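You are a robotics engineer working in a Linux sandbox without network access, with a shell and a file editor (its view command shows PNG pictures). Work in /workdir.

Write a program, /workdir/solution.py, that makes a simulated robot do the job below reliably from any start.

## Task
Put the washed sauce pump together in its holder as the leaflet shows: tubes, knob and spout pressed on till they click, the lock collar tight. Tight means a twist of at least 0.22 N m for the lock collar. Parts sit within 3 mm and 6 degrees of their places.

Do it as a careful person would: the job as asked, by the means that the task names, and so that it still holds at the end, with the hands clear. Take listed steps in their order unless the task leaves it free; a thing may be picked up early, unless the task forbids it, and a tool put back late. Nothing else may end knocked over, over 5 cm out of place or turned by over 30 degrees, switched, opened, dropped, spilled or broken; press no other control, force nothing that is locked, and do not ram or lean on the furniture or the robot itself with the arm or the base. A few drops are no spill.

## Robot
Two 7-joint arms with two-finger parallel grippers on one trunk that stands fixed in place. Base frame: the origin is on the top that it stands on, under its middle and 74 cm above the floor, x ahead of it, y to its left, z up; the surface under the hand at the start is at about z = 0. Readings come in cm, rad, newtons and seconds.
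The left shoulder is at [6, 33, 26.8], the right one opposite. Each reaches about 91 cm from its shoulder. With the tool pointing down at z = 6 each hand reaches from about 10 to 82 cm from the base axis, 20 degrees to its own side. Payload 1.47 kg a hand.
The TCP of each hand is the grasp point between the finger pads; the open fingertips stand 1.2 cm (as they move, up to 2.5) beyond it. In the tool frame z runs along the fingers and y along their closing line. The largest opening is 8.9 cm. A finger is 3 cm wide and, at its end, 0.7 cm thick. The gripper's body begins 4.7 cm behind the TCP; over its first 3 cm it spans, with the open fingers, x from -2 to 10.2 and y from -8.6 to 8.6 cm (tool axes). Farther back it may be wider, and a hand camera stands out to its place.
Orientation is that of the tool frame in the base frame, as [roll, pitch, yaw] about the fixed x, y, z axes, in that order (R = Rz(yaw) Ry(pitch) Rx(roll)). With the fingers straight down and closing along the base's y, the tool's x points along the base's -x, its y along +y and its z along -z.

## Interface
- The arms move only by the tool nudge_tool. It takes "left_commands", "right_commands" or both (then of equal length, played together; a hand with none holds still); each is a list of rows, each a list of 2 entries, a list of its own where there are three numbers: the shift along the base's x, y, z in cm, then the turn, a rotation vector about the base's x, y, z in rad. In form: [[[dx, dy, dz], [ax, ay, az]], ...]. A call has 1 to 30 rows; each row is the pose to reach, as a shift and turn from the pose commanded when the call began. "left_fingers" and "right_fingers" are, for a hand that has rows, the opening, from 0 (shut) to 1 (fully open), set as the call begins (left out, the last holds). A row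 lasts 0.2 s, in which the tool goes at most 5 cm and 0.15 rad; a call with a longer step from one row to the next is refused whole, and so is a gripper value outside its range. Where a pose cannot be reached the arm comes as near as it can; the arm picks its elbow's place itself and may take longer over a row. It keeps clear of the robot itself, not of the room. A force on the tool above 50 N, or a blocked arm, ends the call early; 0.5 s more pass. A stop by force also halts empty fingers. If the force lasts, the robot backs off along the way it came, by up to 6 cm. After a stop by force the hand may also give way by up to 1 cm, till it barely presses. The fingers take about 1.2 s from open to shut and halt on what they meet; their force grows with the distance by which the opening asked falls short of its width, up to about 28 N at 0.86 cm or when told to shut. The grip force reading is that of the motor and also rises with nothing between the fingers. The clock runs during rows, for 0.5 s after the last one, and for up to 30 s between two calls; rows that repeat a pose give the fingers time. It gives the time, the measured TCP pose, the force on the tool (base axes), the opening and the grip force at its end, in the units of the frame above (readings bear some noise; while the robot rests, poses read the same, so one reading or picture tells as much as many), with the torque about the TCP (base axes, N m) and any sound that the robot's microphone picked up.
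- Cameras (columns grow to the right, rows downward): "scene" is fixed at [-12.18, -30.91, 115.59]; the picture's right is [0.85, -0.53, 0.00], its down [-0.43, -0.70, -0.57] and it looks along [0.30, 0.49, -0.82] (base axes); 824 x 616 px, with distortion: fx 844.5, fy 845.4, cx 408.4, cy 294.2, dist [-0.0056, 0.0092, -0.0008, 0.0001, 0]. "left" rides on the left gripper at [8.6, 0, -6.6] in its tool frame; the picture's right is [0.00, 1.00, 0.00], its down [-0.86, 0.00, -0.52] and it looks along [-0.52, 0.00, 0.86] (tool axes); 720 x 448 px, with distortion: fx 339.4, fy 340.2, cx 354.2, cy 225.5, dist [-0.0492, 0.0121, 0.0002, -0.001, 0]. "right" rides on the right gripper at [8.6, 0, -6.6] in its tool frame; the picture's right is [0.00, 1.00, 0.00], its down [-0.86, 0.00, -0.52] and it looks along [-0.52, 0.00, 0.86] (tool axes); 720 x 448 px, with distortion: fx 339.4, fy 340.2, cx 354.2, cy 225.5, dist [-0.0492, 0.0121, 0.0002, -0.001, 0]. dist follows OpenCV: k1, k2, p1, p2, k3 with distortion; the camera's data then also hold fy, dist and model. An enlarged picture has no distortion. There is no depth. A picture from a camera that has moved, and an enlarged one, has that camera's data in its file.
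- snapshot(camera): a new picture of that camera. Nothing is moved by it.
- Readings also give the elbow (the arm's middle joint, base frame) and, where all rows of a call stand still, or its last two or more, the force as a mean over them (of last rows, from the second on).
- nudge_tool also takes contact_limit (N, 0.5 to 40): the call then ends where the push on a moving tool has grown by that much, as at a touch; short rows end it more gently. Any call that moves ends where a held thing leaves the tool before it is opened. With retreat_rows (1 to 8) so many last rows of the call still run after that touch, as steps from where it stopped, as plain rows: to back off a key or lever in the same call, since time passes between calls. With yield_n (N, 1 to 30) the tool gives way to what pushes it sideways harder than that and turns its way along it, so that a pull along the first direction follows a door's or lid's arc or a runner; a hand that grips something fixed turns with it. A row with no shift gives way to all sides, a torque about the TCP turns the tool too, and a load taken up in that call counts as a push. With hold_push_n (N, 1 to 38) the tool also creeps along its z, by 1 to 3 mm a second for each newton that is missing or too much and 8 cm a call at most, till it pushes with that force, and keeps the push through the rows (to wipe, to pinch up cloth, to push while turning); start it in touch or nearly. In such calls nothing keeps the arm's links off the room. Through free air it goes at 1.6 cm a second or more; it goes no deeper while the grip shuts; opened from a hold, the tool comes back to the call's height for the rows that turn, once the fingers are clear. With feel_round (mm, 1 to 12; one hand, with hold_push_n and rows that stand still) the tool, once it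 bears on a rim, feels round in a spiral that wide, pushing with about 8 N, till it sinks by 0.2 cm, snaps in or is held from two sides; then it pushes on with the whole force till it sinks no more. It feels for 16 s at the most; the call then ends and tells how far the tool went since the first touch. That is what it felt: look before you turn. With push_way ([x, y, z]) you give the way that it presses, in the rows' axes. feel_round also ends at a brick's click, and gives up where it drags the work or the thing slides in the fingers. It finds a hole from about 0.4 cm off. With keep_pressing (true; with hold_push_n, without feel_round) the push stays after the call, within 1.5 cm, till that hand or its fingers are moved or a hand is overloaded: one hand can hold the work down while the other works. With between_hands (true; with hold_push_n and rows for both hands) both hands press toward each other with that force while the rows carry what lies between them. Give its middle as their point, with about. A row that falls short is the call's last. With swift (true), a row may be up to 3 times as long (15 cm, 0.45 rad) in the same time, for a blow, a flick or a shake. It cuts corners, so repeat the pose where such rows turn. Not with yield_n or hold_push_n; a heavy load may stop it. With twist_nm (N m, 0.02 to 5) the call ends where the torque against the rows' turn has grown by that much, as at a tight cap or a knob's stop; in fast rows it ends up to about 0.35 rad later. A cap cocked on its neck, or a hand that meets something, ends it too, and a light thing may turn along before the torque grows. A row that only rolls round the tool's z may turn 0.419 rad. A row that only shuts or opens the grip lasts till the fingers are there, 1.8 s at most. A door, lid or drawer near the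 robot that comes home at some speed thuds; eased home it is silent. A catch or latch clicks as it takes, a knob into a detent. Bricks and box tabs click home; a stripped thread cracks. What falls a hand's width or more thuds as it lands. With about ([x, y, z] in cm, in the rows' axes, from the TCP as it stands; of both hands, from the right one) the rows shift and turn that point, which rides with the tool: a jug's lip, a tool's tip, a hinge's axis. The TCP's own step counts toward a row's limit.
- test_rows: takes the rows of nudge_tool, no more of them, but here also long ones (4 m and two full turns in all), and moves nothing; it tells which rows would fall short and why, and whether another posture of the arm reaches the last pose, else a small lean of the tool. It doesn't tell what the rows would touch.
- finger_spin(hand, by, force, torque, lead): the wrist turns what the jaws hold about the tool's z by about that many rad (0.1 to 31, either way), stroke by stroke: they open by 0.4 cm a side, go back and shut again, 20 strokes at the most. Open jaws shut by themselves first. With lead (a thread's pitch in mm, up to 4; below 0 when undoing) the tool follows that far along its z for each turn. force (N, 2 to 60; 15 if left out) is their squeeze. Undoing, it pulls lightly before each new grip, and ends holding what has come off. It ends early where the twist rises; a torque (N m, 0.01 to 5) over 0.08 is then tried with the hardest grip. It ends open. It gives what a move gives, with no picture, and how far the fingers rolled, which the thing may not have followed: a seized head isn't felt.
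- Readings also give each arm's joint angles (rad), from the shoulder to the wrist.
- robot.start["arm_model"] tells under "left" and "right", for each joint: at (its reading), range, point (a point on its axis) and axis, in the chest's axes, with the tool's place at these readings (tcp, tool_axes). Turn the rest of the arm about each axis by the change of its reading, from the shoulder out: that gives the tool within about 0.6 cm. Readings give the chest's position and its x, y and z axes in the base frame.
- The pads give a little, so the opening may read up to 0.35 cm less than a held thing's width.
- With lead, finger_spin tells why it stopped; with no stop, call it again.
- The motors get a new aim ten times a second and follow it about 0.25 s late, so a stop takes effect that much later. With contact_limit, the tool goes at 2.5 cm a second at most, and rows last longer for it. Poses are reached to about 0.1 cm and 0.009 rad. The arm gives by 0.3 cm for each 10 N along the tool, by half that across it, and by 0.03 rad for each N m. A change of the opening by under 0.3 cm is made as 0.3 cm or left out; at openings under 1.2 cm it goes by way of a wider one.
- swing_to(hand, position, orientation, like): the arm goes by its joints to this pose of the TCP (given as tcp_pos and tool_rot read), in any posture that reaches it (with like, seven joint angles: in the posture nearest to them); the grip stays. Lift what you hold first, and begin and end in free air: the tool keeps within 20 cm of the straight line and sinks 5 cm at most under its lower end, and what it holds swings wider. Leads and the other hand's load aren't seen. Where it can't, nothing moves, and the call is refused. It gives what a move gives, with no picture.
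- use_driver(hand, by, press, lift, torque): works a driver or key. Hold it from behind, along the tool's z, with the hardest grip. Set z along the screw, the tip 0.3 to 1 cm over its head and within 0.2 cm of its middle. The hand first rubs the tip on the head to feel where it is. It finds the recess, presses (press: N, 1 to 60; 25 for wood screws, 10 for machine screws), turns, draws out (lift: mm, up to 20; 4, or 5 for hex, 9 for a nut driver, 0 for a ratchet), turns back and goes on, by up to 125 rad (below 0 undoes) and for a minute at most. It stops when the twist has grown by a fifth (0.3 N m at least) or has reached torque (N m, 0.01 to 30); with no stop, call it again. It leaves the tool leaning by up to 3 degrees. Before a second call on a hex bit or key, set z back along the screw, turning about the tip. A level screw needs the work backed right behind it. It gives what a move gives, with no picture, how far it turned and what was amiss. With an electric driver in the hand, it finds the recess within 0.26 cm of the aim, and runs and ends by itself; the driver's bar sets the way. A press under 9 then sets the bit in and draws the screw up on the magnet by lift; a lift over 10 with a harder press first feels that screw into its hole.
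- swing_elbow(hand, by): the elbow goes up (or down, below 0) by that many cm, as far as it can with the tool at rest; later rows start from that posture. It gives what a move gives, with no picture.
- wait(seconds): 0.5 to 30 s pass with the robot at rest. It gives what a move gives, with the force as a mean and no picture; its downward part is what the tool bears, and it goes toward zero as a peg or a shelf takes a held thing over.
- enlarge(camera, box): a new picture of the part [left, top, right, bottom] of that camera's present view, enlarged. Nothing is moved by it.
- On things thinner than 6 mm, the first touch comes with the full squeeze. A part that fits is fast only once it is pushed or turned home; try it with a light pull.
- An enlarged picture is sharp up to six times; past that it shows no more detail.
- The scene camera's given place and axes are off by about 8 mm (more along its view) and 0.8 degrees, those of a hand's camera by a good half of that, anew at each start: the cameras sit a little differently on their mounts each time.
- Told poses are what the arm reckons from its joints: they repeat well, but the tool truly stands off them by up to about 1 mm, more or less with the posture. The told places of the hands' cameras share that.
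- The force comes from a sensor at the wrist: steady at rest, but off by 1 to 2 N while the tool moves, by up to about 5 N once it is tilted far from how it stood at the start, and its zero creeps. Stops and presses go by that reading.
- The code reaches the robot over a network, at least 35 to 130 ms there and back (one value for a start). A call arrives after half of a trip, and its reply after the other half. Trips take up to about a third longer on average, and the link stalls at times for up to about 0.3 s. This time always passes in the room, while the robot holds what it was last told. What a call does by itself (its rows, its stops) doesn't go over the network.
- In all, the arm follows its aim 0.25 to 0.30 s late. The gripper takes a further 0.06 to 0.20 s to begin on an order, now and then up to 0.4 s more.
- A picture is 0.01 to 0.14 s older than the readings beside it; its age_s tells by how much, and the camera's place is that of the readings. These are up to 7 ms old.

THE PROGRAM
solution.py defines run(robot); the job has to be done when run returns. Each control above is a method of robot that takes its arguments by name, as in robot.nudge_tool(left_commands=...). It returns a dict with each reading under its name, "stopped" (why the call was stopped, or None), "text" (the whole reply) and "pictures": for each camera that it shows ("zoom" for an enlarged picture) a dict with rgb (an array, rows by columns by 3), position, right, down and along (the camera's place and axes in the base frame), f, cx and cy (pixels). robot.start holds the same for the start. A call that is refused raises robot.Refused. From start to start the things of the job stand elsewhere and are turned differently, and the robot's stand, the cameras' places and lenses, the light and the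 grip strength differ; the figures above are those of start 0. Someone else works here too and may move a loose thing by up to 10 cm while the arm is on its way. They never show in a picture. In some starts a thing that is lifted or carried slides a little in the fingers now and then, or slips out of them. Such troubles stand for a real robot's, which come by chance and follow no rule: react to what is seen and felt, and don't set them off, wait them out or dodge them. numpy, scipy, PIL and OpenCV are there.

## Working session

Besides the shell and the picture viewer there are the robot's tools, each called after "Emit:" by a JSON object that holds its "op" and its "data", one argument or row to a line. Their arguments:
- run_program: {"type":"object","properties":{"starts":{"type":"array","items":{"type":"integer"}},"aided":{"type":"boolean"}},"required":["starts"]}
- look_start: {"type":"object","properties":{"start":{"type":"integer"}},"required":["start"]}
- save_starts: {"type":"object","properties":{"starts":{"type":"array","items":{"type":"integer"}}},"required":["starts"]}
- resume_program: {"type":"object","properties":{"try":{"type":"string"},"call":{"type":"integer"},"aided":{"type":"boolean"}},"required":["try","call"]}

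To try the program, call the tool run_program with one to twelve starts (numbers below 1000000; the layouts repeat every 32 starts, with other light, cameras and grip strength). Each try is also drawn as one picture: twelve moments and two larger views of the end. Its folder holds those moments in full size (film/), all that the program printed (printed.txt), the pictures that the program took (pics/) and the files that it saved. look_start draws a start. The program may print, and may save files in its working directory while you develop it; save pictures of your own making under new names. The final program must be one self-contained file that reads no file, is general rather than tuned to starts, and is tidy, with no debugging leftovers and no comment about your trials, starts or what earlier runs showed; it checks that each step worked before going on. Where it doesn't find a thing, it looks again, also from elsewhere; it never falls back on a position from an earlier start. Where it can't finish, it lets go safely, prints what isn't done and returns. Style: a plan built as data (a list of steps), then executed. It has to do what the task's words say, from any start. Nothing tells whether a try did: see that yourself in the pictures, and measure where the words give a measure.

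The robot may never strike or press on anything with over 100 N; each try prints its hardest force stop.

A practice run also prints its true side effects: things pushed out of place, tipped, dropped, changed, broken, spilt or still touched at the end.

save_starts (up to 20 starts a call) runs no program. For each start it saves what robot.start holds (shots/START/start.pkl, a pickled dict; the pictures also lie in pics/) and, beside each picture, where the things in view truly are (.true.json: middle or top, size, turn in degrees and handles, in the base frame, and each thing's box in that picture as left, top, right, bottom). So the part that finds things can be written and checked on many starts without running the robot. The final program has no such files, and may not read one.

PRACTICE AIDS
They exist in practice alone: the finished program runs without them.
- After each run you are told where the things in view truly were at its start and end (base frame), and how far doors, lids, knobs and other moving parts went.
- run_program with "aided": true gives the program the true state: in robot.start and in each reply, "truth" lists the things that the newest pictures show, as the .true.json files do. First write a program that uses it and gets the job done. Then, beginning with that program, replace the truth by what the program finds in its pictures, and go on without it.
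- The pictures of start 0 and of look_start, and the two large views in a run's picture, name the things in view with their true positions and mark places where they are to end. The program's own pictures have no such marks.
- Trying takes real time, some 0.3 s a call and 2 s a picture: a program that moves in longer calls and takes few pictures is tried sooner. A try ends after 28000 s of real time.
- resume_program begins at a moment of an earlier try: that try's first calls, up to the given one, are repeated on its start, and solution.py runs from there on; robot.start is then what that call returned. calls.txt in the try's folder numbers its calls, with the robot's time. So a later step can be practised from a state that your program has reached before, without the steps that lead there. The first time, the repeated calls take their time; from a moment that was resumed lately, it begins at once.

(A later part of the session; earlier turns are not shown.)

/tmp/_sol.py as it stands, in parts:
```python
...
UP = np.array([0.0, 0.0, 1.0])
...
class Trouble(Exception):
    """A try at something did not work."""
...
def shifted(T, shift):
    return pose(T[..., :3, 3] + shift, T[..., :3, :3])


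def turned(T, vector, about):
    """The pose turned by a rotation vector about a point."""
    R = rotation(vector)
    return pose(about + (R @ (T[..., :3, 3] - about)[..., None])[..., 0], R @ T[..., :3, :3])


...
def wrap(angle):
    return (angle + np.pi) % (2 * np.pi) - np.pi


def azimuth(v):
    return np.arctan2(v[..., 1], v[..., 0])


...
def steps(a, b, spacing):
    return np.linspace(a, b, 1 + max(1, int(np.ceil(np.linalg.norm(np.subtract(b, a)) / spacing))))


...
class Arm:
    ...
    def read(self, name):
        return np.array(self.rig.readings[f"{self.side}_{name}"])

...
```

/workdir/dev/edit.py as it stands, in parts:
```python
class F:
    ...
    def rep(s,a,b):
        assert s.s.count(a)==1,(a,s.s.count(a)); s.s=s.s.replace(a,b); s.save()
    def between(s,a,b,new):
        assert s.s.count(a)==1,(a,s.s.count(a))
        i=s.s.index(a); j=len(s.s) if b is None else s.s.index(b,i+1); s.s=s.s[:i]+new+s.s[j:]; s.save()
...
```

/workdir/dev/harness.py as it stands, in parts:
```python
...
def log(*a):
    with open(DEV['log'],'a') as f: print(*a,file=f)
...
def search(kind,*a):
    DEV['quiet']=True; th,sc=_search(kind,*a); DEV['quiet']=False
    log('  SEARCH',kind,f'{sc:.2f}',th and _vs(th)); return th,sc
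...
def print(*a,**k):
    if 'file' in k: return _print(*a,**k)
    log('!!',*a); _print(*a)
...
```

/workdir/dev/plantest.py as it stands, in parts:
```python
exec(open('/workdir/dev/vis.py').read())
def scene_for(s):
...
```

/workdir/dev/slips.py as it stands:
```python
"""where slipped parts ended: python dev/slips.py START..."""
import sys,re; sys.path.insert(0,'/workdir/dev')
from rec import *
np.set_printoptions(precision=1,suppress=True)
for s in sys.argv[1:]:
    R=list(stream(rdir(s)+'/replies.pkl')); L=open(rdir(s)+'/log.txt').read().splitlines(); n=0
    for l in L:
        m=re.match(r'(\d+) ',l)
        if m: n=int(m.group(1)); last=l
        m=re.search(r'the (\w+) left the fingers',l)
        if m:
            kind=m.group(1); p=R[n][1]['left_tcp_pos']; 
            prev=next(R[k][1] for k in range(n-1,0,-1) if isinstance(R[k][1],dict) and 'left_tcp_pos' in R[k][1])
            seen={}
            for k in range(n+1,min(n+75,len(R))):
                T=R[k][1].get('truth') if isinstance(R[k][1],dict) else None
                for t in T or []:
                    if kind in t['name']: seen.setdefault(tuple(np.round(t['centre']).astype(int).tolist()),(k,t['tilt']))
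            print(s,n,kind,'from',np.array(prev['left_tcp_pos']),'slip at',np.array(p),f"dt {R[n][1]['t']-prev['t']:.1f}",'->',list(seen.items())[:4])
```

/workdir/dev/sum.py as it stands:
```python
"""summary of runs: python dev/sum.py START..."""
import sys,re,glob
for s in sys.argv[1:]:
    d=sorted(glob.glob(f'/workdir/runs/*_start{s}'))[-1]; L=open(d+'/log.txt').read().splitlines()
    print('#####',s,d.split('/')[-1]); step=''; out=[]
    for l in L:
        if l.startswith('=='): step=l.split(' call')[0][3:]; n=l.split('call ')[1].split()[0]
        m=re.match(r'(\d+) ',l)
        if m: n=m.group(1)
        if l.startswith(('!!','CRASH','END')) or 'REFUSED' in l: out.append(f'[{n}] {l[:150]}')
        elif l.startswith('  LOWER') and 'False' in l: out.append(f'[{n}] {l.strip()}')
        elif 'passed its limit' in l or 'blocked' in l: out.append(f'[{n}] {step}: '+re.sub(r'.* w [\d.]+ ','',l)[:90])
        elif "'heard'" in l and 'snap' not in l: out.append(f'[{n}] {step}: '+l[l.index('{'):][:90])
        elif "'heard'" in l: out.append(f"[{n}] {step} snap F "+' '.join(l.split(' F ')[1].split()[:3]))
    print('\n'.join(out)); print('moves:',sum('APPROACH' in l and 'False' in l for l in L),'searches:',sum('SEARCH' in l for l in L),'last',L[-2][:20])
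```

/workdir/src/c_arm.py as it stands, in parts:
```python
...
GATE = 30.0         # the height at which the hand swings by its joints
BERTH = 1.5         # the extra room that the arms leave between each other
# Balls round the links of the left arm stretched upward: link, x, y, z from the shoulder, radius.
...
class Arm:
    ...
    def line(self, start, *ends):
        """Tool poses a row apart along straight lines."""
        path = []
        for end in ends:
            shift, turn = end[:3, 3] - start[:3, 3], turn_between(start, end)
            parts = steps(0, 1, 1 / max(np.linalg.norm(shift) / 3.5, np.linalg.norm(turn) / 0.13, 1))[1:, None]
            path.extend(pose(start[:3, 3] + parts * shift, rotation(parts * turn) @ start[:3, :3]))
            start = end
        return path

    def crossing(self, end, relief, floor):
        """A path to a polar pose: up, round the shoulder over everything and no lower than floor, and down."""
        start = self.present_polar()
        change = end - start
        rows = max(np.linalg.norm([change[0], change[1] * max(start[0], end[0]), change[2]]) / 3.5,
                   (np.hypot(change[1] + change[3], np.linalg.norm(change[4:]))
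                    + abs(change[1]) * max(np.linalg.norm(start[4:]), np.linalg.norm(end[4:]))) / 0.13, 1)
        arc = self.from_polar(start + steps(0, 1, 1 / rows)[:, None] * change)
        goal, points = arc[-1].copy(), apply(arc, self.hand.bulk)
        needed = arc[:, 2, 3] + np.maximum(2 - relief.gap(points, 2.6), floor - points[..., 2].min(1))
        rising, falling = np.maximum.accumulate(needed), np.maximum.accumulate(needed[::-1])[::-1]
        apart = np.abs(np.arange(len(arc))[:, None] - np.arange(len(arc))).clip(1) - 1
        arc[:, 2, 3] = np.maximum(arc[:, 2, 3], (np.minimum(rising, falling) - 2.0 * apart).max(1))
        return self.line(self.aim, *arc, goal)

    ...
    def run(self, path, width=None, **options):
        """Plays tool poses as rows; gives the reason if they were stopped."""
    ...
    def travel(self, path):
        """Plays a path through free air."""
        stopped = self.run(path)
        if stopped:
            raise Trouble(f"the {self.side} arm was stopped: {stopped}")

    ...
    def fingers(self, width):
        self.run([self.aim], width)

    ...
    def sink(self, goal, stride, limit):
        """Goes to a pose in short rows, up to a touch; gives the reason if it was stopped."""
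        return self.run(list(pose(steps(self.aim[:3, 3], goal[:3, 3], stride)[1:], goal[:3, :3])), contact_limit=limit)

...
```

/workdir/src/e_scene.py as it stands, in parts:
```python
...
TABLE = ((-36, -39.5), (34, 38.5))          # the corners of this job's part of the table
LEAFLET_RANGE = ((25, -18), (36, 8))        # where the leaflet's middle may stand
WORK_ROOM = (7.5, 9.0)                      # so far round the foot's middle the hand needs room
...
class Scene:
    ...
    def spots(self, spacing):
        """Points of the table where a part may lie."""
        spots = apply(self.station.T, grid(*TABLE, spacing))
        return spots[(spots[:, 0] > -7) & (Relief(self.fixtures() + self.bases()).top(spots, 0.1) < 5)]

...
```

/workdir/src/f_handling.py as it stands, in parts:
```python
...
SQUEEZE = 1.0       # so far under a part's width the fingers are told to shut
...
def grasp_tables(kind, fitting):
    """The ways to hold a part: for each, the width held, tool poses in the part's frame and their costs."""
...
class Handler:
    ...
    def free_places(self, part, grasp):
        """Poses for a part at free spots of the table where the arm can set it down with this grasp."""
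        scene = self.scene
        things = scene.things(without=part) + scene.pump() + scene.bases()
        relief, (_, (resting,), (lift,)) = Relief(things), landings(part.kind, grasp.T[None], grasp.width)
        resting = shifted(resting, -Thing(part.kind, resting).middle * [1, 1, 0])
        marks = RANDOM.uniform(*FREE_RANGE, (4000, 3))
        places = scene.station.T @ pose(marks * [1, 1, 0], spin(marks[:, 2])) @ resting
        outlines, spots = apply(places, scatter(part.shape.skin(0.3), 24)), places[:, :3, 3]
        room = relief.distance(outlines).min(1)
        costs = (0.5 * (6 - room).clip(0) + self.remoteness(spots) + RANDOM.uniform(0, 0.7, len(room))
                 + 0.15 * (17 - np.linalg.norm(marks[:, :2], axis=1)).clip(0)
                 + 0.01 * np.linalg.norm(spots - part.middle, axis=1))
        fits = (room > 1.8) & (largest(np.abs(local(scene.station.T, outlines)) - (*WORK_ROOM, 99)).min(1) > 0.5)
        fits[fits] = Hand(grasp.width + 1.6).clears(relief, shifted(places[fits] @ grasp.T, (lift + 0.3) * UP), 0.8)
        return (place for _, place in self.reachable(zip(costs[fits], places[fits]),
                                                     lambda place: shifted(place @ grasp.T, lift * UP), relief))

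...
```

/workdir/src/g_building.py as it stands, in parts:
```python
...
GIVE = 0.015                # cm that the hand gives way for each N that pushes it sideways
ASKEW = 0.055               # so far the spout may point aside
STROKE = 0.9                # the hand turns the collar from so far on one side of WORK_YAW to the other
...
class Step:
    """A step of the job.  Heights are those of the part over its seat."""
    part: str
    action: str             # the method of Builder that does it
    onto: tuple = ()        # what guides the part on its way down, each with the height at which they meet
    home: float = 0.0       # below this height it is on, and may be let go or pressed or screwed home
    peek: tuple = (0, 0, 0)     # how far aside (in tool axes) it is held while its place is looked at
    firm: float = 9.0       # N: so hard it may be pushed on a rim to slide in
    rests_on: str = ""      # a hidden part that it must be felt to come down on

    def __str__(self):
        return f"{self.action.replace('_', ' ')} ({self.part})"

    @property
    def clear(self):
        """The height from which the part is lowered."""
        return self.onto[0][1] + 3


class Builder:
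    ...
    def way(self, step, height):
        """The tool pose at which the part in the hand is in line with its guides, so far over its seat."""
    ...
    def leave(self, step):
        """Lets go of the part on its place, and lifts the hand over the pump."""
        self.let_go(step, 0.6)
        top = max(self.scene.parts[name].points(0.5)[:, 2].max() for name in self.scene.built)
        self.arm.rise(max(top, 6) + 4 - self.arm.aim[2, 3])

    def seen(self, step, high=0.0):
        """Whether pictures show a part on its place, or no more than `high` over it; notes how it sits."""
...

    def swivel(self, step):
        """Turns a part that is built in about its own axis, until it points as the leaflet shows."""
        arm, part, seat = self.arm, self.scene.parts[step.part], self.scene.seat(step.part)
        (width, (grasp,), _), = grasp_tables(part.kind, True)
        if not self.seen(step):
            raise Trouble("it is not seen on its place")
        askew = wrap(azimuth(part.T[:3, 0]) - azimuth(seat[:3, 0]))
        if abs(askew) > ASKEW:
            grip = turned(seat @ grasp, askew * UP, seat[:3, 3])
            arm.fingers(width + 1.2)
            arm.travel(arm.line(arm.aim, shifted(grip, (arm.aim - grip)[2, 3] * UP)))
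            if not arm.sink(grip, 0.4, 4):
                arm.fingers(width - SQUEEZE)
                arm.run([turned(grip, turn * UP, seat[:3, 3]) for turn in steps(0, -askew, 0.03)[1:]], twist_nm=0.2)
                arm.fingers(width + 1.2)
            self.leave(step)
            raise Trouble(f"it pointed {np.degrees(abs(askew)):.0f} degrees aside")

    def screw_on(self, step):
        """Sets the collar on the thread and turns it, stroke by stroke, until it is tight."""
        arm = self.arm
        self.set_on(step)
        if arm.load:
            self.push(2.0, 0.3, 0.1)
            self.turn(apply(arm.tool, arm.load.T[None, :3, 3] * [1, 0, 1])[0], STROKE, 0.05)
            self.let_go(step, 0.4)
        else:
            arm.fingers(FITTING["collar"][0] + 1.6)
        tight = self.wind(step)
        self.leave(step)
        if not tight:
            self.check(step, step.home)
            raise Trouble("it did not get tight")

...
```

```bash
cd /workdir; cat > /tmp/e.py <<'EOF'
import sys; sys.path.insert(0,'/workdir/dev')
from edit import F
f=F('c_arm.py')
f.rep('''BERTH = 1.5 ''','''PACES = (3.5, 1.7)  # how far the hand goes in a row when it is empty, and when it carries a part that could roll away
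BERTH = 1.5 ''')
f.rep('''    @property
    def hand(self):''','''    @property
    def pace(self):
        return PACES[self.load is not None]

    @property
    def hand(self):''')
f.rep("np.linalg.norm(shift) / 3.5,","np.linalg.norm(shift) / self.pace,")
f.rep("change[2]]) / 3.5,","change[2]]) / self.pace,")
f.rep("- 2.0 * apart)","- 0.57 * self.pace * apart)")
f=F('e_scene.py')
f.rep("(spots[:, 0] > -7)","(spots[:, 0] > NEAR_EDGE)")
f.rep('''LEAFLET_RANGE = (''','''NEAR_EDGE = -4.5                            # nothing lies nearer to the robot's edge of the table than this x
LEAFLET_RANGE = (''')
f=F('f_handling.py')
f.rep('''                 + 0.01 * np.linalg.norm(spots - part.middle, axis=1))''','''                 + 0.12 * (np.abs(marks[:, 1]) - 24).clip(0) + 0.015 * np.linalg.norm(spots - part.middle, axis=1))''')
f=F('g_building.py')
f.between('''    def swivel(self, step):''','''    def screw_on''','''    def askew(self, step):
        """By how much a part that is built in is seen to be turned from how the leaflet shows it."""
        if not self.seen(step):
            raise Trouble("it is not seen on its place")
        return wrap(azimuth(self.scene.parts[step.part].T[:3, 0]) - azimuth(self.scene.seat(step.part)[:3, 0]))

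    def swivel(self, step):
        """Turns a part that is built in about its own axis, until it points the right way."""
        arm, seat = self.arm, self.scene.seat(step.part)
        (width, (grasp,), _), = grasp_tables(step.part, True)
        for allowed in np.linspace(*ASKEW, 6):
            askew = self.askew(step)
            if abs(askew) < allowed:
                return
            grip = turned(seat @ grasp, askew * UP, seat[:3, 3])
            arm.fingers(width + 1.2)
            arm.travel(arm.line(arm.aim, shifted(grip, (arm.aim - grip)[2, 3] * UP)))
            if not arm.sink(grip, 0.4, 4):
                arm.fingers(width - SQUEEZE)
                arm.run([turned(grip, turn * UP, seat[:3, 3]) for turn in steps(0, -askew, 0.015)[1:]], twist_nm=0.2)
                arm.fingers(width + 1.2)
            self.leave(step)
        raise Trouble("it does not point the right way")

''')
f.rep("ASKEW = 0.055               # so far the spout may point aside","ASKEW = (0.055, 0.085)      # so far the spout may point aside: as it is put on, and after it has been turned")
EOF
python /tmp/e.py; bash dev/build.sh; cat dev/plantest.py; cat dev/topdown.py dev/truthscene.py | head -120
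```

```text
exec(open('/workdir/dev/vis.py').read())
def scene_for(s):
    d=rundir(s); R=FakeRobot(d); B=Builder(R); sc=B.scene
    f=pickle.load(open(f'/workdir/dev/found/{s}.pkl','rb'))
    if 'readings' not in f:
        f['readings']={k:v for k,v in pics(d)[-1]['readings'].items() if k!='pictures'}; pickle.dump(f,open(f'/workdir/dev/found/{s}.pkl','wb'))
    B.rig.readings.update(f['readings']); B.arm.aim=B.arm.tool; B.rig.readings['right_joint angles']=PARKED
    sc.station,sc.foot=Thing('station',f['station']),Thing('foot',f['station']); sc.leaflets=[Thing('leaflet',f['leaflet'])]
    sc.parts={n:Thing(*p) for n,p in f['parts'].items()}
    return B
def simulate(B,label,verbose=True):
    sc,H=B.scene,B.handler; out=[]; t0=time.time(); st={}
    def take(name,fitting):
        part=sc.parts[name]
        for c,g in itertools.islice(H.grasps(part,False,sc.things(without=part)),40):
            rel=Relief(sc.things()); tool=part.T@g.T
            if B.arm.approaches(np.array([H.lookout(tool,g.opening,rel),shifted(tool,2.5*UP)]),rel)[0].max()==np.inf: continue
            pl=next(H.good_places(part,g),None)
            if pl is not None:
                out.append(f"{name} {np.degrees(lean(part.T)):.0f}>{np.degrees(lean(pl)):.0f} c{c:.1f} g{(g.opening-g.width)/2:.1f} t{np.degrees(np.pi-lean(part.T@g.T)):.0f}/{np.degrees(np.pi-lean(pl@g.T)):.0f}"+(f' w{g.width}' if g.width!=FITTING[part.kind][0] else ''))
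                part.T=pl; return True
        out.append(f'({name} none)'); return False
    H.take=take; H.set_down=lambda:None; H.locate=lambda n:None
    for step in PLAN[1:]:
        try:
            if step.action=='clear_foot': B.clear_foot(step); continue
            H.make_handy(step.part)
            if step.onto: sc.parts[step.part].T=sc.seat(step.part); sc.built.add(step.part)
            elif step.part==PLAN[[p.action for p in PLAN].index('press_on')-1].part: out.append('#')
        except (Trouble,KeyError) as e: out.append(f'**{e}**'); break
    bad='**' in ''.join(out)
    print(label,f'{time.time()-t0:.0f}s',' | '.join(out) if verbose or bad else len(out)-1,flush=True); return bad
if __name__=='__main__':
    for s in sys.argv[1:]: simulate(scene_for(int(s)),s)
__n=__name__; __name__='x'; exec(open('/workdir/dev/plantest.py').read()); __name__=__n
COL={'ball':(0,0,255),'barrel':(160,160,160),'tube':(200,200,120),'spring':(255,120,255),'plunger':(0,220,255),'cover':(30,30,30),'collar':(255,255,255),'ring':(0,200,0),'knob':(0,0,200),'spout':(90,40,0),'station':(200,120,60),'foot':(220,220,220),'leaflet':(150,190,190),'mast':(90,60,40),'neighbour':(0,160,160),'base':(240,240,240)}
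def topdown(sc,label='',extra=(),k=5,x0=-8,x1=66):
    y1=sc.station.T[1,3]+42; y0=y1-86
    im=np.full((int((x1-x0)*k),int((y1-y0)*k),3),110,np.uint8)
    P=[(t.points(0.14 if k>8 else 0.3),COL.get(t.kind,(255,0,255))) for t in [*sc.things(),*sc.bases(),*extra]]
    pts=np.concatenate([p for p,_ in P]); col=np.concatenate([np.tile(c,(len(p),1)) for p,c in P]); o=np.argsort(pts[:,2])
    pts,col=pts[o],col[o]; r=((x1-pts[:,0])*k).astype(int); c=((y1-pts[:,1])*k).astype(int); ok=(r>=0)&(c>=0)&(r<im.shape[0]-1)&(c<im.shape[1]-1)
    for dr,dc in((1,1),(1,0),(0,1),(0,0)): im[r[ok]+dr,c[ok]+dc]=col[ok]
    cv2.putText(im,str(label),(4,18),0,0.6,(0,255,255),2); return im
if __name__=='__main__':
    cv2.imwrite('/tmp/td.png',montage([topdown(scene_for(int(s)).scene,s) for s in sys.argv[1:]],4))


# ======== dev: truth-based scene
import pickle,time
np.set_printoptions(precision=2,suppress=True,linewidth=170)
NAMES={'valve ball':'ball','return spring':'spring','plunger':'plunger','pump cover':'cover','portion ring':'ring','outlet tube':'tube','lock collar':'collar','red knob':'knob','swivel spout':'spout','pump barrel':'barrel','valve foot':'foot','sauce pump leaflet':'leaflet'}
def truth_pose(t,flip=False):
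    k=NAMES[t['name']]; yaw=np.radians(t['yaw']); tilt=np.radians(t['tilt'])
    if k in('barrel','plunger','spring','tube') and t['tilt']>30: R=spin(yaw+np.pi*flip)@rotation([0,tilt,0])
    elif k in('cover','spout'): R=spin(yaw)
    else: R=np.eye(3)
    T=pose(np.array(t['centre'])-R@SHAPES[k].middle,R)
    for lv in (0,0.8):
        if t['tilt']<3 and abs(T[2,3]-lv)<0.12: T[2,3]=lv
    return T
SEATS={'ball 1':(*BIG,2.65),'ball 2':(*SMALL,2.65),'barrel':(*BIG,2.6),'tube':(*SMALL,2.6),'spring':(*BIG,4.1),'plunger':(*BIG,8.6),'cover':(0,0,10.5),'collar':(*BIG,11.3),'ring 1':(*BIG,13.0),'ring 2':(*BIG,14.2),'knob':(*BIG,17.4),'spout':(*SMALL,13.1)}
class Scene:
    def __init__(s,rig): s.rig=rig; s.parts={}; s.built=set(); s.hands={}; s.pics=[]
    def things(s,without=None): return [s.station,s.foot,s.leaflet,Thing('mast',pose())]+[p for p in s.parts.values() if p is not without]
    def loose(s): return [n for n in s.parts if n not in s.built]
    def seat(s,name): return s.foot.T@pose(SEATS[name],spin(-np.pi/2))
    def finished_pump(s): return [Thing(n.split()[0],s.seat(n)) for n in SEATS]
    def shut_hand(s,kind):
        if kind not in s.hands: s.hands[kind]=Hand(GRIPS[kind].width)
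        return s.hands[kind]
    def distance(s,a,b): return cKDTree(a.points(0.5)).query(b.points(0.5))[0].min()
    def lying_on(s,part):
        own=Relief([part]); out=[]
        for n in s.loose():
            o=s.parts[n]
            if o is not part and np.linalg.norm(o.middle-part.middle)<o.shape.reach+part.shape.reach:
                p=o.points(0.3); h=own.top(p,0.1); over=h>0
                if over.sum()>3 and np.mean(p[over,2]-h[over])>0: out.append(n)
        return out
    def crowds_the_foot(s,part):
        p=np.abs(apply(inverse(s.foot.T),part.points(0.5)))
        return bool((((p[:,0]<7.5)&(p[:,1]<9)&(p[:,2]>3.8))|((p[:,0]<3)&(p[:,1]<5.5))).any())
    def load_truth(s,T,flip=False):
        for t in T:
            k=NAMES.get(t['name'])
            if k=='foot': s.foot=Thing('foot',pose((*t['centre'][:2],0))); s.station=Thing('station',s.foot.T.copy())
            elif k=='leaflet': s.leaflet=Thing('leaflet',pose((t['centre'][0]-9.65,t['centre'][1],0),spin(np.radians(t['yaw']+90) if abs(t['yaw']+90)<30 else 0.)))
            elif k:
                P=Thing(k,truth_pose(t,flip))
                if any(o.kind==k and np.linalg.norm(o.middle-P.middle)<0.5 for o in s.parts.values()): continue
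                n=k if k not in('ball','ring') else k+(' 2' if k+' 1' in s.parts else ' 1')
                s.parts[n]=P
    def snap(s,arm,tag,at=None,size=12):
        r=s.rig.call('snapshot',camera=arm.side) if at is None else None
        if at is not None:
            C=arm.tool@MOUNT; c=apply(inverse(C),at[None])[0]; u=339.4*c[:2]/c[2]+[354.2,225.5]; h=min(220,339.4*size/c[2]/2); u=np.clip(u,[1.6*h,h],[719-1.6*h,447-h])
            r=s.rig.call('enlarge',camera=arm.side,box=[int(x) for x in (u[0]-1.6*h,u[1]-h,u[0]+1.6*h,u[1]+h)])
        p=dict(list(r['pictures'].values())[0]); p['rgb']=cv2.imencode('.png',p['rgb'])[1]
        s.pics.append(dict(picture=p,tag=tag,side=arm.side,readings={k:v for k,v in s.rig.readings.items() if k not in('pictures','text','arm_model','truth')},truth=r.get('truth'),load=None if not arm.load else (arm.load.kind,arm.load.T)))
        pickle.dump(s.pics,open('pics.pkl','wb'))
        return r.get('truth') or []
    def last_look(s,arm,name):
        part=s.parts[name]; T=[t for t in s.snap(arm,'look '+name,part.middle,2*part.shape.reach+5) if NAMES.get(t['name'])==part.kind]
        T.sort(key=lambda t:np.linalg.norm(t['centre']-part.middle))
        log('  look',name,part.middle,T[:1] and (T[0]['centre'],T[0]['yaw'],T[0]['tilt']))
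        if not T: raise Trouble('not seen')
        d=np.array(T[0]['centre'])-part.middle; d[2]*=abs(d[2])>0.12; part.T=shifted(part.T,d)
        if np.linalg.norm(d)>0.8: part.T=truth_pose(T[0]); raise Trouble('moved')
MOUNT=pose((8.6,0,-6.6),Rotation.from_euler('xyz',(-31.1,0,90),degrees=True).as_matrix())
LOG=[]
def log(*a):
    with open('log.txt','a') as f: print(*a,file=f)
class Spy:
    def __init__(s,robot): s.r=robot; s.start=robot.start; s.Refused=robot.Refused; s.n=0
    def __getattr__(s,name):
        def f(**k):
            s.n+=1
            try: r=getattr(s.r,name)(**k)
            except s.r.Refused as e: log(s.n,name,'REFUSED',str(e)[:300]); raise
            h='right' if 'right_commands' in k or k.get('hand')=='right' else 'left'
            opt={a:(round(b,2) if isinstance(b,float) else b) for a,b in k.items() if 'commands' not in a and a not in('position','orientation','like','hand')}
            if h+'_tcp_pos' in r:
                extra={a:b for a,b in r.items() if a not in('stopped','text','t','truth','pictures','chest position','chest axes') and not a.startswith(('left_','right_')) and 'joints allow' not in a and 'so far' not in a and 'stopped in' not in a}
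                log(s.n,f"t{r['t']}",name[:5],h[0],len(k.get(h+'_commands',())),opt or '','p',r[h+'_tcp_pos'],'r',r[h+'_tool_rot'],'F',r[h+'_force'],'M',r[h+'_wrist_torque'],'w',r[h+'_grip_width'],r[h+'_grip_force'],'q',np.array(r[h+'_joint angles']),(r['stopped'] or '')[:90],extra or '')
            elif name=='test_rows':
                if 'every row' not in r['text']: log(s.n,'test',h,r['text'][:330].replace('\n',' '))
            else: log(s.n,name,opt)
            return r
        return f
```

Emit:
{"op": "run_program", "data": {
  "starts": [179,180,181,182,183],
  "aided": true
}}

```text
start 179: the program ran to its end; ended at 899 s after 609 calls; force stops 0; side effects: none; picture: runs/024_start179/film.png
truly, at the start (base frame, cm): valve ball middle [32.9, -8.9, 0.7], turned 159.0 degrees; valve ball middle [25.3, 19.6, 1.5], turned -27.0 degrees; plunger middle [53.7, 28.0, 5.0], turned -95.0 degrees; pump cover middle [43.0, 1.1, 1.6], turned -96.0 degrees; portion ring middle [19.8, -15.8, 0.6], turned 142.0 degrees; pump barrel middle [31.4, 35.6, 2.1], turned 66.0 degrees; outlet tube middle [44.5, 17.5, 6.8], turned -90.0 degrees; lock collar middle [24.9, -22.2, 0.9], turned -95.0 degrees; red knob middle [18.7, -7.5, 1.5], turned -120.0 degrees; swivel spout middle [41.8, -19.1, 1.6], turned -77.0 degrees; valve foot middle [30.0, 1.5, 2.3], turned -90.0 degrees; sauce pump leaflet middle [60.3, 1.1, 13.3], turned -86.0 degrees; grey wash jet middle [35.0, -41.5, 1.8], turned -90.0 degrees; brass rinse nozzle middle [40.0, -41.5, 1.8], turned -90.0 degrees; brass rinse nozzle middle [30.0, -41.5, 1.8], turned -90.0 degrees; grey wash jet middle [45.0, -41.5, 1.8], turned -90.0 degrees
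truly, at the end (base frame, cm): plunger middle [30.0, 3.4, 13.6], turned 25.0 degrees; pump cover middle [29.9, 1.4, 10.9], turned -90.0 degrees; portion ring middle [30.0, 3.4, 13.6], turned 145.0 degrees; portion ring middle [30.0, 3.4, 14.8], turned 139.0 degrees; pump barrel middle [30.0, 3.4, 7.6], turned -14.0 degrees; outlet tube middle [29.9, -1.6, 8.6], turned -135.0 degrees; lock collar middle [30.0, 3.4, 12.2], turned -104.0 degrees; red knob middle [30.0, 3.4, 18.9], turned 75.0 degrees; swivel spout middle [29.9, -4.4, 14.8], turned -91.0 degrees; valve foot middle [30.0, 1.4, 2.3], turned -90.0 degrees; sauce pump leaflet middle [60.3, 1.1, 13.3], turned -86.0 degrees; wide wash arm middle [23.5, -70.5, 1.2], turned -90.0 degrees
the pump is put together

start 180: the program ran to its end; ended at 890 s after 588 calls; force stops 0; side effects: none; picture: runs/024_start180/film.png
truly, at the start (base frame, cm): valve ball middle [11.3, 3.7, 0.7], turned 71.0 degrees; valve ball middle [45.0, -7.9, 0.7], turned -19.0 degrees; return spring middle [38.8, 12.1, 2.3], turned -4.0 degrees; plunger middle [37.5, -7.1, 5.0], turned 115.0 degrees; pump cover middle [39.3, -15.0, 1.4], turned -174.0 degrees; portion ring middle [34.0, -14.7, 0.6], turned -1.0 degrees; portion ring middle [40.1, -17.9, 0.6], turned 143.0 degrees; pump barrel middle [38.6, 34.6, 2.1], turned 39.0 degrees; outlet tube middle [44.5, 17.5, 6.8], turned -90.0 degrees; lock collar middle [30.2, -32.5, 0.9], turned -97.0 degrees; red knob middle [37.2, -29.7, 1.5], turned 92.0 degrees; swivel spout middle [18.7, 3.6, 1.6], turned 64.0 degrees; grey wash jet middle [45.0, -41.5, 1.8], turned -90.0 degrees; brass rinse nozzle middle [40.0, -41.5, 1.8], turned -90.0 degrees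; grey wash jet middle [35.0, -41.5, 1.8], turned -90.0 degrees; brass rinse nozzle middle [45.0, -46.5, 1.8], turned -90.0 degrees
truly, at the end (base frame, cm): plunger middle [29.9, 3.6, 13.6], turned -177.0 degrees; pump cover middle [29.9, 1.5, 10.9], turned -89.0 degrees; portion ring middle [30.0, 3.6, 14.8], turned -1.0 degrees; portion ring middle [29.9, 3.6, 13.6], turned 54.0 degrees; pump barrel middle [29.9, 3.6, 7.6], turned -108.0 degrees; outlet tube middle [29.9, -1.4, 8.6], turned -14.0 degrees; lock collar middle [29.9, 3.6, 12.2], turned 92.0 degrees; red knob middle [29.9, 3.6, 18.9], turned -87.0 degrees; swivel spout middle [29.9, -4.2, 14.8], turned -90.0 degrees; valve foot middle [29.9, 1.6, 2.3], turned -90.0 degrees; wide wash arm middle [23.5, -70.5, 1.2], turned -90.0 degrees; sauce pump leaflet middle [61.8, 0.7, 13.3], turned -90.0 degrees
the pump is put together

start 181: the program ran to its end; ended at 996 s after 646 calls; force stops 0; side effects: none; picture: runs/024_start181/film.png
truly, at the start (base frame, cm): valve ball middle [8.1, 9.6, 0.7], turned -80.0 degrees; valve ball middle [16.3, -0.3, 0.7], turned -137.0 degrees; return spring middle [25.8, 26.6, 3.1], turned 27.0 degrees; plunger middle [32.9, 26.3, 5.8], turned 72.0 degrees; pump cover middle [39.2, 11.8, 1.6], turned -107.0 degrees; portion ring middle [35.3, -9.5, 0.6], turned 121.0 degrees; pump barrel middle [41.3, 39.6, 2.1], turned 141.0 degrees; outlet tube middle [39.5, 22.5, 6.8], turned -90.0 degrees; lock collar middle [9.9, -11.3, 0.9], turned -108.0 degrees; red knob middle [41.2, -10.2, 1.5], turned 95.0 degrees; swivel spout middle [23.6, -14.0, 1.6], turned -152.0 degrees; sauce pump leaflet middle [56.4, 6.5, 13.3], turned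 -90.0 degrees; valve foot middle [25.0, 6.5, 2.3], turned -90.0 degrees; grey wash jet middle [40.0, -36.5, 1.8], turned -90.0 degrees; brass rinse nozzle middle [35.0, -36.5, 1.8], turned -90.0 degrees; grey wash jet middle [30.0, -36.5, 1.8], turned -90.0 degrees
truly, at the end (base frame, cm): plunger middle [25.1, 8.4, 13.6], turned 98.0 degrees; pump cover middle [24.9, 6.4, 10.9], turned -90.0 degrees; portion ring middle [25.0, 8.4, 14.8], turned 136.0 degrees; portion ring middle [25.0, 8.4, 13.6], turned 61.0 degrees; pump barrel middle [25.0, 8.4, 7.6], turned -105.0 degrees; outlet tube middle [25.0, 3.4, 8.6], turned -150.0 degrees; lock collar middle [25.0, 8.5, 12.2], turned 110.0 degrees; red knob middle [25.1, 8.4, 18.9], turned 156.0 degrees; swivel spout middle [25.0, 0.7, 14.8], turned -90.0 degrees; valve foot middle [25.0, 6.4, 2.3], turned -90.0 degrees; sauce pump leaflet middle [56.4, 6.5, 13.3], turned -90.0 degrees; wide wash arm middle [18.5, -65.5, 1.2], turned -90.0 degrees
the pump is put together

start 182: the program ran to its end; ended at 1218 s after 799 calls; force stops 0; side effects: none; picture: runs/024_start182/film.png
truly, at the start (base frame, cm): valve ball middle [32.0, 12.4, 0.7], turned 20.0 degrees; valve ball middle [29.0, 23.2, 1.5], turned -62.0 degrees; return spring middle [15.2, 21.2, 1.2], turned -95.0 degrees; plunger middle [38.1, -8.4, 5.0], turned -111.0 degrees; pump cover middle [23.0, -10.7, 0.4], turned 177.0 degrees; portion ring middle [33.3, 6.4, 0.6], turned 88.0 degrees; portion ring middle [41.9, 5.5, 0.6], turned 3.0 degrees; pump barrel middle [32.5, 38.1, 2.1], turned -32.0 degrees; outlet tube middle [39.5, 22.5, 6.8], turned -90.0 degrees; lock collar middle [5.1, 20.0, 0.9], turned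 -58.0 degrees; red knob middle [12.2, 7.2, 1.5], turned 146.0 degrees; swivel spout middle [9.3, -2.3, 1.6], turned 91.0 degrees; sauce pump leaflet middle [55.2, 6.9, 13.3], turned -92.0 degrees; valve foot middle [25.0, 6.5, 2.3], turned -90.0 degrees
truly, at the end (base frame, cm): plunger middle [25.1, 8.5, 13.6], turned 68.0 degrees; pump cover middle [25.1, 6.5, 10.9], turned -93.0 degrees; portion ring middle [25.1, 8.5, 13.6], turned -74.0 degrees; portion ring middle [25.1, 8.5, 14.8], turned 64.0 degrees; pump barrel middle [25.1, 8.5, 7.6], turned 43.0 degrees; outlet tube middle [25.0, 3.5, 8.6], turned 82.0 degrees; lock collar middle [25.1, 8.5, 12.2], turned 47.0 degrees; red knob middle [25.1, 8.5, 18.9], turned 115.0 degrees; swivel spout middle [25.0, 0.7, 14.8], turned -90.0 degrees; valve foot middle [25.0, 6.5, 2.3], turned -91.0 degrees; sauce pump leaflet middle [55.2, 6.9, 13.3], turned -92.0 degrees; wide wash arm middle [18.5, -65.5, 1.2], turned -90.0 degrees
lay ready (collar): the collar left the fingers
lay ready (spout): the fingers did not shut on the spout
the pump is put together

start 183: the program ran to its end; ended at 1709 s after 1193 calls; force stops 0; side effects: none; picture: runs/024_start183/film.png
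truly, at the start (base frame, cm): valve ball middle [10.9, 50.9, 0.7], turned 155.0 degrees; valve ball middle [38.6, 33.7, 0.7], turned -30.0 degrees; return spring middle [29.1, 64.8, 2.3], turned -77.0 degrees; plunger middle [26.3, 19.2, 5.0], turned 93.0 degrees; pump cover middle [22.0, 51.1, 1.1], turned -91.0 degrees; portion ring middle [28.6, 41.2, 0.6], turned 171.0 degrees; portion ring middle [16.6, 24.6, 0.6], turned 141.0 degrees; pump barrel middle [34.5, 39.0, 2.0], turned -111.0 degrees; outlet tube middle [44.5, 47.5, 6.8], turned -90.0 degrees; lock collar middle [19.0, 40.4, 0.9], turned 6.0 degrees; red knob middle [34.8, 14.4, 1.5], turned 141.0 degrees; swivel spout middle [31.2, 3.2, 1.6], turned 138.0 degrees; grey wash jet middle [45.0, -11.5, 1.8], turned -90.0 degrees; brass rinse nozzle middle [40.0, -11.5, 1.8], turned -90.0 degrees; sauce pump leaflet middle [59.4, 18.2, 13.3], turned -87.0 degrees; grey wash jet middle [35.0, -11.5, 1.8], turned -90.0 degrees
truly, at the end (base frame, cm): plunger middle [30.2, 33.5, 13.6], turned 1.0 degrees; pump cover middle [30.0, 31.4, 10.9], turned -91.0 degrees; portion ring middle [30.1, 33.5, 14.8], turned 19.0 degrees; portion ring middle [30.1, 33.4, 13.6], turned 34.0 degrees; pump barrel middle [30.1, 33.4, 7.6], turned -7.0 degrees; outlet tube middle [30.0, 28.4, 8.6], turned 98.0 degrees; lock collar middle [30.1, 33.5, 12.2], turned 127.0 degrees; red knob middle [30.2, 33.5, 18.9], turned -79.0 degrees; swivel spout middle [30.0, 25.7, 14.8], turned -90.0 degrees; valve foot middle [30.0, 31.4, 2.3], turned -91.0 degrees; sauce pump leaflet middle [59.4, 18.2, 13.3], turned -87.0 degrees
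press on (tube): it would not go on
press on (tube): the tube left the fingers
press on (tube): the tube left the fingers
press on (tube): it would not go on
press on (knob): the knob left the fingers
the pump is put together
```

```bash
cd /workdir; python dev/sum.py 179 180 181 182 183 | cut -c1-200; python dev/slips.py 182 183 | cut -c1-250
```

```text
##### 179 024_start179
[233] press_on barrel snap F 1.3 1.7 21.6
[265] press_on tube snap F -2.2 4.3 19.0
[558] press_on knob snap F 0.1 2.2 29.9
[600] press_on spout snap F 0.6 1.2 16.6
[609] !! the pump is put together
[609] END cpu 57
moves: 4 searches: 11 last !! the pump is put t
##### 180 024_start180
[212] press_on barrel snap F 1.0 -3.3 20.4
[255] press_on tube snap F -2.0 0.0 24.9
[522] press_on knob snap F -3.2 0.4 31.7
[579] press_on spout snap F -2.0 -0.9 23.4
[588] !! the pump is put together
[588] END cpu 60
moves: 3 searches: 11 last !! the pump is put t
##### 181 024_start181
[246] press_on barrel snap F 2.0 0.7 16.9
[289] press_on tube snap F 0.2 -0.1 26.7
[593] press_on knob snap F -0.2 0.6 30.3
[637] press_on spout snap F 0.1 0.5 28.9
[646] !! the pump is put together
[646] END cpu 62
moves: 4 searches: 11 last !! the pump is put t
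##### 182 024_start182
[169] 169 swing_to REFUSED it found no way there; nothing moved
[181] !! lay ready (collar): the collar left the fingers
[243] 243 swing_to REFUSED it found no way there; nothing moved
[319] !! lay ready (spout): the fingers did not shut on the spout
[427] press_on barrel snap F 0.0 -0.6 14.3
[457] LOWER tube False height 1.42 held [25.09  3.45] trim [-0.02 -0.17  0.  ]
[471] press_on tube snap F -1.9 3.1 17.8
[738] press_on knob snap F -1.3 -0.3 30.6
[790] press_on spout snap F -1.9 -0.5 29.1
[799] !! the pump is put together
[799] END cpu 86
moves: 8 searches: 13 last !! the pump is put t
##### 183 024_start183
[289] LOWER barrel False height 1.49 held [30.23 33.43] trim [-0.01 -0.01  0.  ]
[308] press_on barrel snap F -0.8 -0.3 12.6
[338] LOWER tube False height 1.46 held [30.33 28.39] trim [0.02 0.   0.  ]
[350] LOWER tube False height 1.48 held [30.32 28.4 ] trim [ 0.07 -0.01  0.  ]
[362] LOWER tube False height 1.50 held [30.35 28.52] trim [0.07 0.03 0.  ]
[363] !! press on (tube): it would not go on
[365] !! press on (tube): the tube left the fingers
[441] !! press on (tube): the tube left the fingers
[578] LOWER tube False height 1.52 held [30.26 28.36] trim [ 0.01 -0.    0.  ]
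[590] LOWER tube False height 1.51 held [30.2  28.34] trim [ 0.09 -0.2   0.  ]
[602] LOWER tube False height 1.51 held [30.24 28.42] trim [0.1  0.07 0.  ]
[603] !! press on (tube): it would not go on
[649] press_on tube snap F -1.7 5.2 26.7
[907] LOWER ring 2 False height 4.38 held [30.33 33.39] trim [ 0.02 -0.06  0.  ]
[946] !! press on (knob): the knob left the fingers
[1082] LOWER knob False height 1.17 held [30.4  33.56] trim [0.04 0.05 0.  ]
[1094] LOWER knob False height 1.15 held [30.37 33.48] trim [0.08 0.05 0.  ]
[1122] press_on knob snap F -1.4 -0.7 31.0
[1153] LOWER spout False height 1.35 held [30.21 28.41] trim [-0.01 -0.05  0.  ]
[1184] press_on spout snap F -0.8 -1.5 30.3
[1193] !! the pump is put together
[1193] END cpu 94
moves: 11 searches: 15 last !! the pump is put t
182 181 collar from [ 5.  19.9  3.1] slip at [ 5.  19.9  5.7] dt 1.3 -> []
183 365 tube from [30.2 28.3 17.3] slip at [42.  11.2 14.3] dt 7.1 -> [((33, 8, 1), (366, 92)), ((33, 8, 4), (438, 92))]
183 441 tube from [37.8  7.2  5.4] slip at [37.8  7.2 11.1] dt 2.4 -> [((34, 8, 1), (442, 92))]
183 946 knob from [33.4 16.1  6. ] slip at [33.4 16.6 13.7] dt 1.7 -> [((20, 18, 2), (947, 180))]
```

```bash
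cd /workdir; awk '/== press_on tube/{p=1} p' runs/024_start183/log.txt | head -64 | cut -c1-200; grep CALIB runs/024_start183/log.txt
```

```text
== press_on tube call 313 cpu 54
314 t454 nul 1 fingers=0.4 p 30.13 33.34 16.55 r -3.142 -0.016 -1.574 F -0.2 -0.4 -0.2 M 0.05 -0.04 -0.01 w 3.63  
316 t459 nul 25  p 44.85 47.31 17.77 r -3.14 -0.002 1.309 F -0.1 -0.6 -0.2 M 0.06 -0.01 -0.01 w 3.63  
  APPROACH tube True w 1.6 open 3.6 tilt 0
318 enlarge camera=left box=[214, 123, 505, 304]
  fit tube q 0.71 moved [-0.09  0.02  0.06] [-0.  -0.2 -0. ] at [44.72 47.41  6.86] lean 0.3 err [ 0.22 -0.09  0.06] tilt 0
  fit tube q 0.68 moved [-0.   -0.01 -0.  ] [-0.  -0.  -0.1] at [44.72 47.4   6.8 ] lean 0.0 err [ 0.22 -0.1   0.  ] tilt 0
  shown tube 0.54 sight 0.63 views 1
319 t463 nul 2 limit=4 p 44.74 47.36 13.8 r -3.138 -0.002 1.307 F 0.0 -0.4 -0.2 M 0.04 0.01 -0.03 w 3.63  
320 t465 nul 7 limit=4 p 44.74 47.41 11.3 r -3.138 -0.002 1.307 F 0.1 -0.3 -0.1 M 0.04 0.03 -0.01 w 3.63  
321 t467 nul 1 fingers=0.07 p 44.74 47.41 11.33 r -3.138 -0.002 1.307 F -0.5 -0.4 1.0 M 0.06 0.06 -0.01 w 1.6  
323 enlarge camera=left box=[133, 156, 600, 447]
  fit tube q 0.73 moved [-0.07 -0.17 -0.  ] [-0.4  0.3 -0.2] at [44.85 47.34  6.76] lean 0.6 err [ 0.15 -0.16 -0.04] tilt 1
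324 t469 nul 2  p 44.71 47.38 13.84 r -3.14 -0.002 1.307 F 0.0 -0.4 -0.9 M 0.04 0.0 -0.01 w 1.6  
326 t476 nul 29  p 27.23 28.28 17.55 r 3.135 -0.01 -1.569 F -0.1 -0.3 -0.4 M 0.02 -0.01 -0.02 w 1.6  
328 enlarge camera=left box=[98, 129, 610, 447]
  fit tube q 0.71 moved [-0.01 -0.03  0.  ] [-0.6 -0.   0. ] at [27.36 28.26 13.14] lean 0.5 err [ 0.16  0.06 -0.06] tilt 0
  fit foot q 0.72 moved [ 0.04 -0.    0.  ] [ 0.   0.  -0.2] at [30.26 31.45  2.25] lean 0.0 err [ 0.26 -0.05 -0.05] tilt 0
329 t478 nul 3  p 30.28 28.22 17.47 r 3.138 -0.003 -1.569 F -0.2 -0.7 -0.9 M 0.08 -0.02 -0.03 w 1.6  
  LINEUP tube [0. 0. 0.] held [30.28 28.37  6.94] targets [30.24 28.45] load y -0.04
330 t480 nul 4 limit=3 p 30.29 28.25 16.53 r 3.136 -0.003 -1.569 F -0.2 -0.3 -0.8 M 0.04 -0.02 -0.02 w 1.6  
331 t481 nul 4 limit=3 p 30.25 28.3 15.75 r 3.138 -0.003 -1.569 F -0.2 -0.2 -0.6 M 0.02 -0.03 -0.01 w 1.6  
332 t482 nul 3 limit=3 p 30.25 28.3 15.05 r 3.136 -0.003 -1.569 F 0.1 -0.1 -0.6 M -0.01 0.03 -0.01 w 1.6  
333 t484 nul 11 limit=3 p 30.27 28.3 14.6 r 3.136 -0.003 -1.569 F -0.4 -0.3 -0.1 M 0.02 0.0 0.0 w 1.6 row 4: touch 
334 t485 nul 3  p 30.28 28.29 14.59 r 3.136 -0.003 -1.569 F -0.8 -0.4 2.5 M 0.07 0.06 0.0 w 1.6  
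335 t486 nul 3  p 30.28 28.32 14.6 r 3.138 -0.005 -1.569 F -1.1 -1.4 4.3 M 0.0 0.06 0.01 w 1.6  
336 t487 nul 3  p 30.32 28.21 14.6 r 3.136 -0.002 -1.569 F -0.7 0.1 6.1 M 0.1 0.15 -0.01 w 1.6  
337 t489 nul 3  p 30.31 28.29 14.59 r 3.138 -0.009 -1.57 F -0.9 -2.1 7.7 M -0.07 0.15 0.0 w 1.6  
338 t490 nul 3  p 30.31 28.28 14.59 r 3.14 -0.007 -1.57 F -1.3 -1.7 11.3 M 0.0 0.23 0.01 w 1.6  
  LOWER tube False height 1.46 held [30.33 28.39] trim [0.02 0.   0.  ]
339 t492 nul 5  p 27.17 28.25 17.59 r 3.138 -0.002 -1.578 F -0.1 0.0 -0.8 M -0.01 0.02 -0.01 w 1.6  
341 enlarge camera=left box=[96, 127, 612, 447]
  fit tube q 0.68 moved [-0.04  0.02  0.04] [0.3 0.3 0.1] at [27.29 28.28 13.16] lean 0.5 err [ 0.19 -0.02 -0.04] tilt 1
  fit foot q 0.71 moved [-0.01 -0.03 -0.  ] [0. 0. 0.] at [30.25 31.42  2.25] lean 0.0 err [ 0.25 -0.08 -0.05] tilt 0
342 t494 nul 3  p 30.22 28.23 17.4 r -3.138 -0.004 -1.579 F -0.4 -0.3 -0.6 M 0.03 -0.04 -0.03 w 1.6  
  LINEUP tube [0. 0. 0.] held [30.23 28.43  6.91] targets [30.24 28.42] load y 0.03
343 t496 nul 4 limit=3 p 30.23 28.25 16.5 r -3.138 -0.004 -1.578 F -0.1 -0.3 -0.8 M 0.04 -0.03 -0.01 w 1.6  
344 t497 nul 4 limit=3 p 30.25 28.25 15.6 r -3.14 -0.004 -1.579 F 0.2 0.0 -0.6 M -0.01 0.05 0.0 w 1.6  
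345 t498 nul 3 limit=3 p 30.19 28.2 15.05 r -3.138 -0.004 -1.578 F 0.0 -0.1 -0.9 M 0.01 0.01 -0.02 w 1.6  
346 t500 nul 12 limit=3 p 30.31 28.2 14.58 r -3.14 -0.004 -1.578 F -0.3 0.1 0.3 M 0.0 0.07 -0.01 w 1.6 row 4: touch 
347 t501 nul 3  p 30.33 28.2 14.58 r -3.141 -0.004 -1.578 F -0.8 0.0 2.5 M 0.04 0.11 -0.01 w 1.6  
348 t502 nul 3  p 30.28 28.19 14.58 r -3.137 -0.003 -1.578 F 0.3 0.1 3.6 M 0.06 0.06 -0.01 w 1.6  
349 t503 nul 3  p 30.35 28.19 14.57 r 3.14 -0.002 -1.577 F -1.4 0.2 6.4 M 0.08 0.24 0.0 w 1.6  
350 t505 nul 3  p 30.36 28.21 14.57 r 3.14 -0.005 -1.578 F -2.3 -1.2 8.6 M 0.04 0.3 0.02 w 1.6  
  LOWER tube False height 1.48 held [30.32 28.4 ] trim [ 0.07 -0.01  0.  ]
351 t506 nul 5  p 27.16 28.27 17.52 r -3.138 -0.003 -1.579 F 0.1 -0.4 -0.9 M 0.05 0.03 -0.01 w 1.55  
353 enlarge camera=left box=[99, 127, 613, 447]
  fit tube q 0.67 moved [ 0.01  0.02 -0.19] [-0.   0.  -0.1] at [27.34 28.29 12.88] lean 0.3 err [ 0.14  0.09 -0.02] tilt 1
  fit foot q 0.71 moved [0.   0.02 0.  ] [0. 0. 0.] at [30.25 31.44  2.25] lean 0.0 err [ 0.15 -0.06 -0.05] tilt 0
354 t509 nul 3  p 30.2 28.31 17.6 r -3.138 -0.003 -1.579 F -0.1 -0.3 -1.1 M 0.04 0.0 -0.01 w 1.55  
  LINEUP tube [0.  0.1 0. ] held [30.22 28.53  6.92] targets [30.24 28.54] load y 0.02
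355 t510 nul 4 limit=3 p 30.21 28.39 16.66 r -3.138 -0.003 -1.578 F 0.1 -0.2 -0.8 M 0.02 0.01 -0.01 w 1.55  
356 t512 nul 4 limit=3 p 30.16 28.31 15.81 r -3.14 -0.003 -1.578 F 0.0 -0.4 -0.8 M 0.04 0.01 -0.02 w 1.55  
357 t513 nul 3 limit=3 p 30.23 28.32 15.23 r -3.138 -0.003 -1.578 F -0.1 -0.3 -0.8 M 0.02 -0.01 0.0 w 1.55  
358 t514 nul 12 limit=3 p 30.31 28.33 14.79 r -3.138 -0.003 -1.578 F 0.1 -0.2 -0.1 M 0.02 0.04 -0.01 w 1.55 row 4: touch 
359 t516 nul 3  p 30.28 28.33 14.79 r -3.137 -0.007 -1.578 F 0.6 -0.9 2.3 M -0.06 -0.07 0.0 w 1.55  
360 t517 nul 3  p 30.31 28.32 14.79 r -3.14 -0.005 -1.578 F -0.3 -0.6 4.9 M 0.02 0.07 0.0 w 1.55  
361 t518 nul 3  p 30.36 28.31 14.78 r 3.142 -0.003 -1.578 F -0.9 -0.5 7.7 M 0.1 0.18 -0.02 w 1.55  
362 t519 nul 3  p 30.33 28.3 14.78 r -3.138 -0.003 -1.578 F -0.3 0.0 8.8 M 0.1 0.18 -0.02 w 1.55  
  LOWER tube False height 1.50 held [30.35 28.52] trim [0.07 0.03 0.  ]
363 t520 nul 2  p 30.2 28.33 17.33 r -3.138 -0.003 -1.578 F 0.0 -0.1 -1.0 M 0.0 0.02 -0.01 w 1.55  
!! press on (tube): it would not go on
== press_on tube call 363 cpu 55
365 t527 nul 30  p 41.96 11.23 14.26 r -3.138 -0.003 0.068 F 0.1 -0.4 -0.2 M 0.05 0.04 0.0 w 0.63 row 30: the held thing left the tool 
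  CALIB True 12 [30.25 31.47  0.  ] [-0.28 -0.19  0.16] 1
```

```bash
cd /workdir; cat > dev/rim.py <<'EOF'
"""contact point at rim misses"""
import sys,re,glob,numpy as np
np.set_printoptions(precision=2,suppress=True)
TZ={'tube':4.1,'barrel':4.1,'ring':18.6,'knob':18.6,'spout':14.6,'plunger':12.5,'spring':12.5,'ball':4.1}
def rd(l):
    m=re.search(r' p (.*) r (.*) F (.*) M (.*) w ',l); return [np.array(m.group(k).split(),float) for k in (1,3,4)]
for d in sorted(glob.glob('/workdir/runs/0[12]*_start1[6-9]*')):
    try: L=open(d+'/log.txt').read().splitlines()
    except: continue
    prev=None
    for i,l in enumerate(L):
        if l.startswith('  LINEUP'): p0,F0,M0=rd(L[i-1]); i0=i; aim=l
        if l.startswith('==') : prev=None
        if l.startswith('  LOWER'):
            part=l.split()[1]; ok='True' in l
            held=np.array(re.search(r'held \[(.*?)\]',l).group(1).split(),float); h=float(re.search(r'height (\S+)',l).group(1))
            errs=[np.array(re.search(r'err \[(.*?)\]',x).group(1).split(),float)[:2] for x in L[i0-5:i0] if x.startswith('  fit') and 'err' in x]
            tg=np.array(re.findall(r'\[(.*?)\]',aim)[-1].split(),float); trim=np.array(re.findall(r'\[(.*?)\]',aim)[0].split(),float)[:2]
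            off=held-(tg-trim); true=off-(errs[0]-errs[-1]) if len(errs)>1 else off*np.nan
            if not ok:
                p,F,M=rd(L[i-1]); F=F-F0; M=(M-M0)*100; z={'cover':10.5+h,'collar':11.4+h}.get(part) or TZ[part]; rz=z-p[2]
                c=np.array([rz*F[0]-M[1],M[0]+rz*F[1]])/F[2]+p[:2]-held
                print(d[-3:],f'{part:7s} h {h:.2f} Fz {F[2]:.1f} contact',c,'off',off,'true~',true)
            elif prev: print('      ok',' '*40,'off',off,'true~',true)
            prev=not ok
EOF
python dev/rim.py
```

```text
Traceback (most recent call last):
  File "/workdir/dev/rim.py", line 16, in <module>
    held=np.array(re.search(r'held \[(.*?)\]',l).group(1).split(),float); h=float(re.search(r'height (\S+)',l).group(1))
                  ^^^^^^^^^^^^^^^^^^^^^^^^^^^^^^^^^^^^
AttributeError: 'NoneType' object has no attribute 'group'
```

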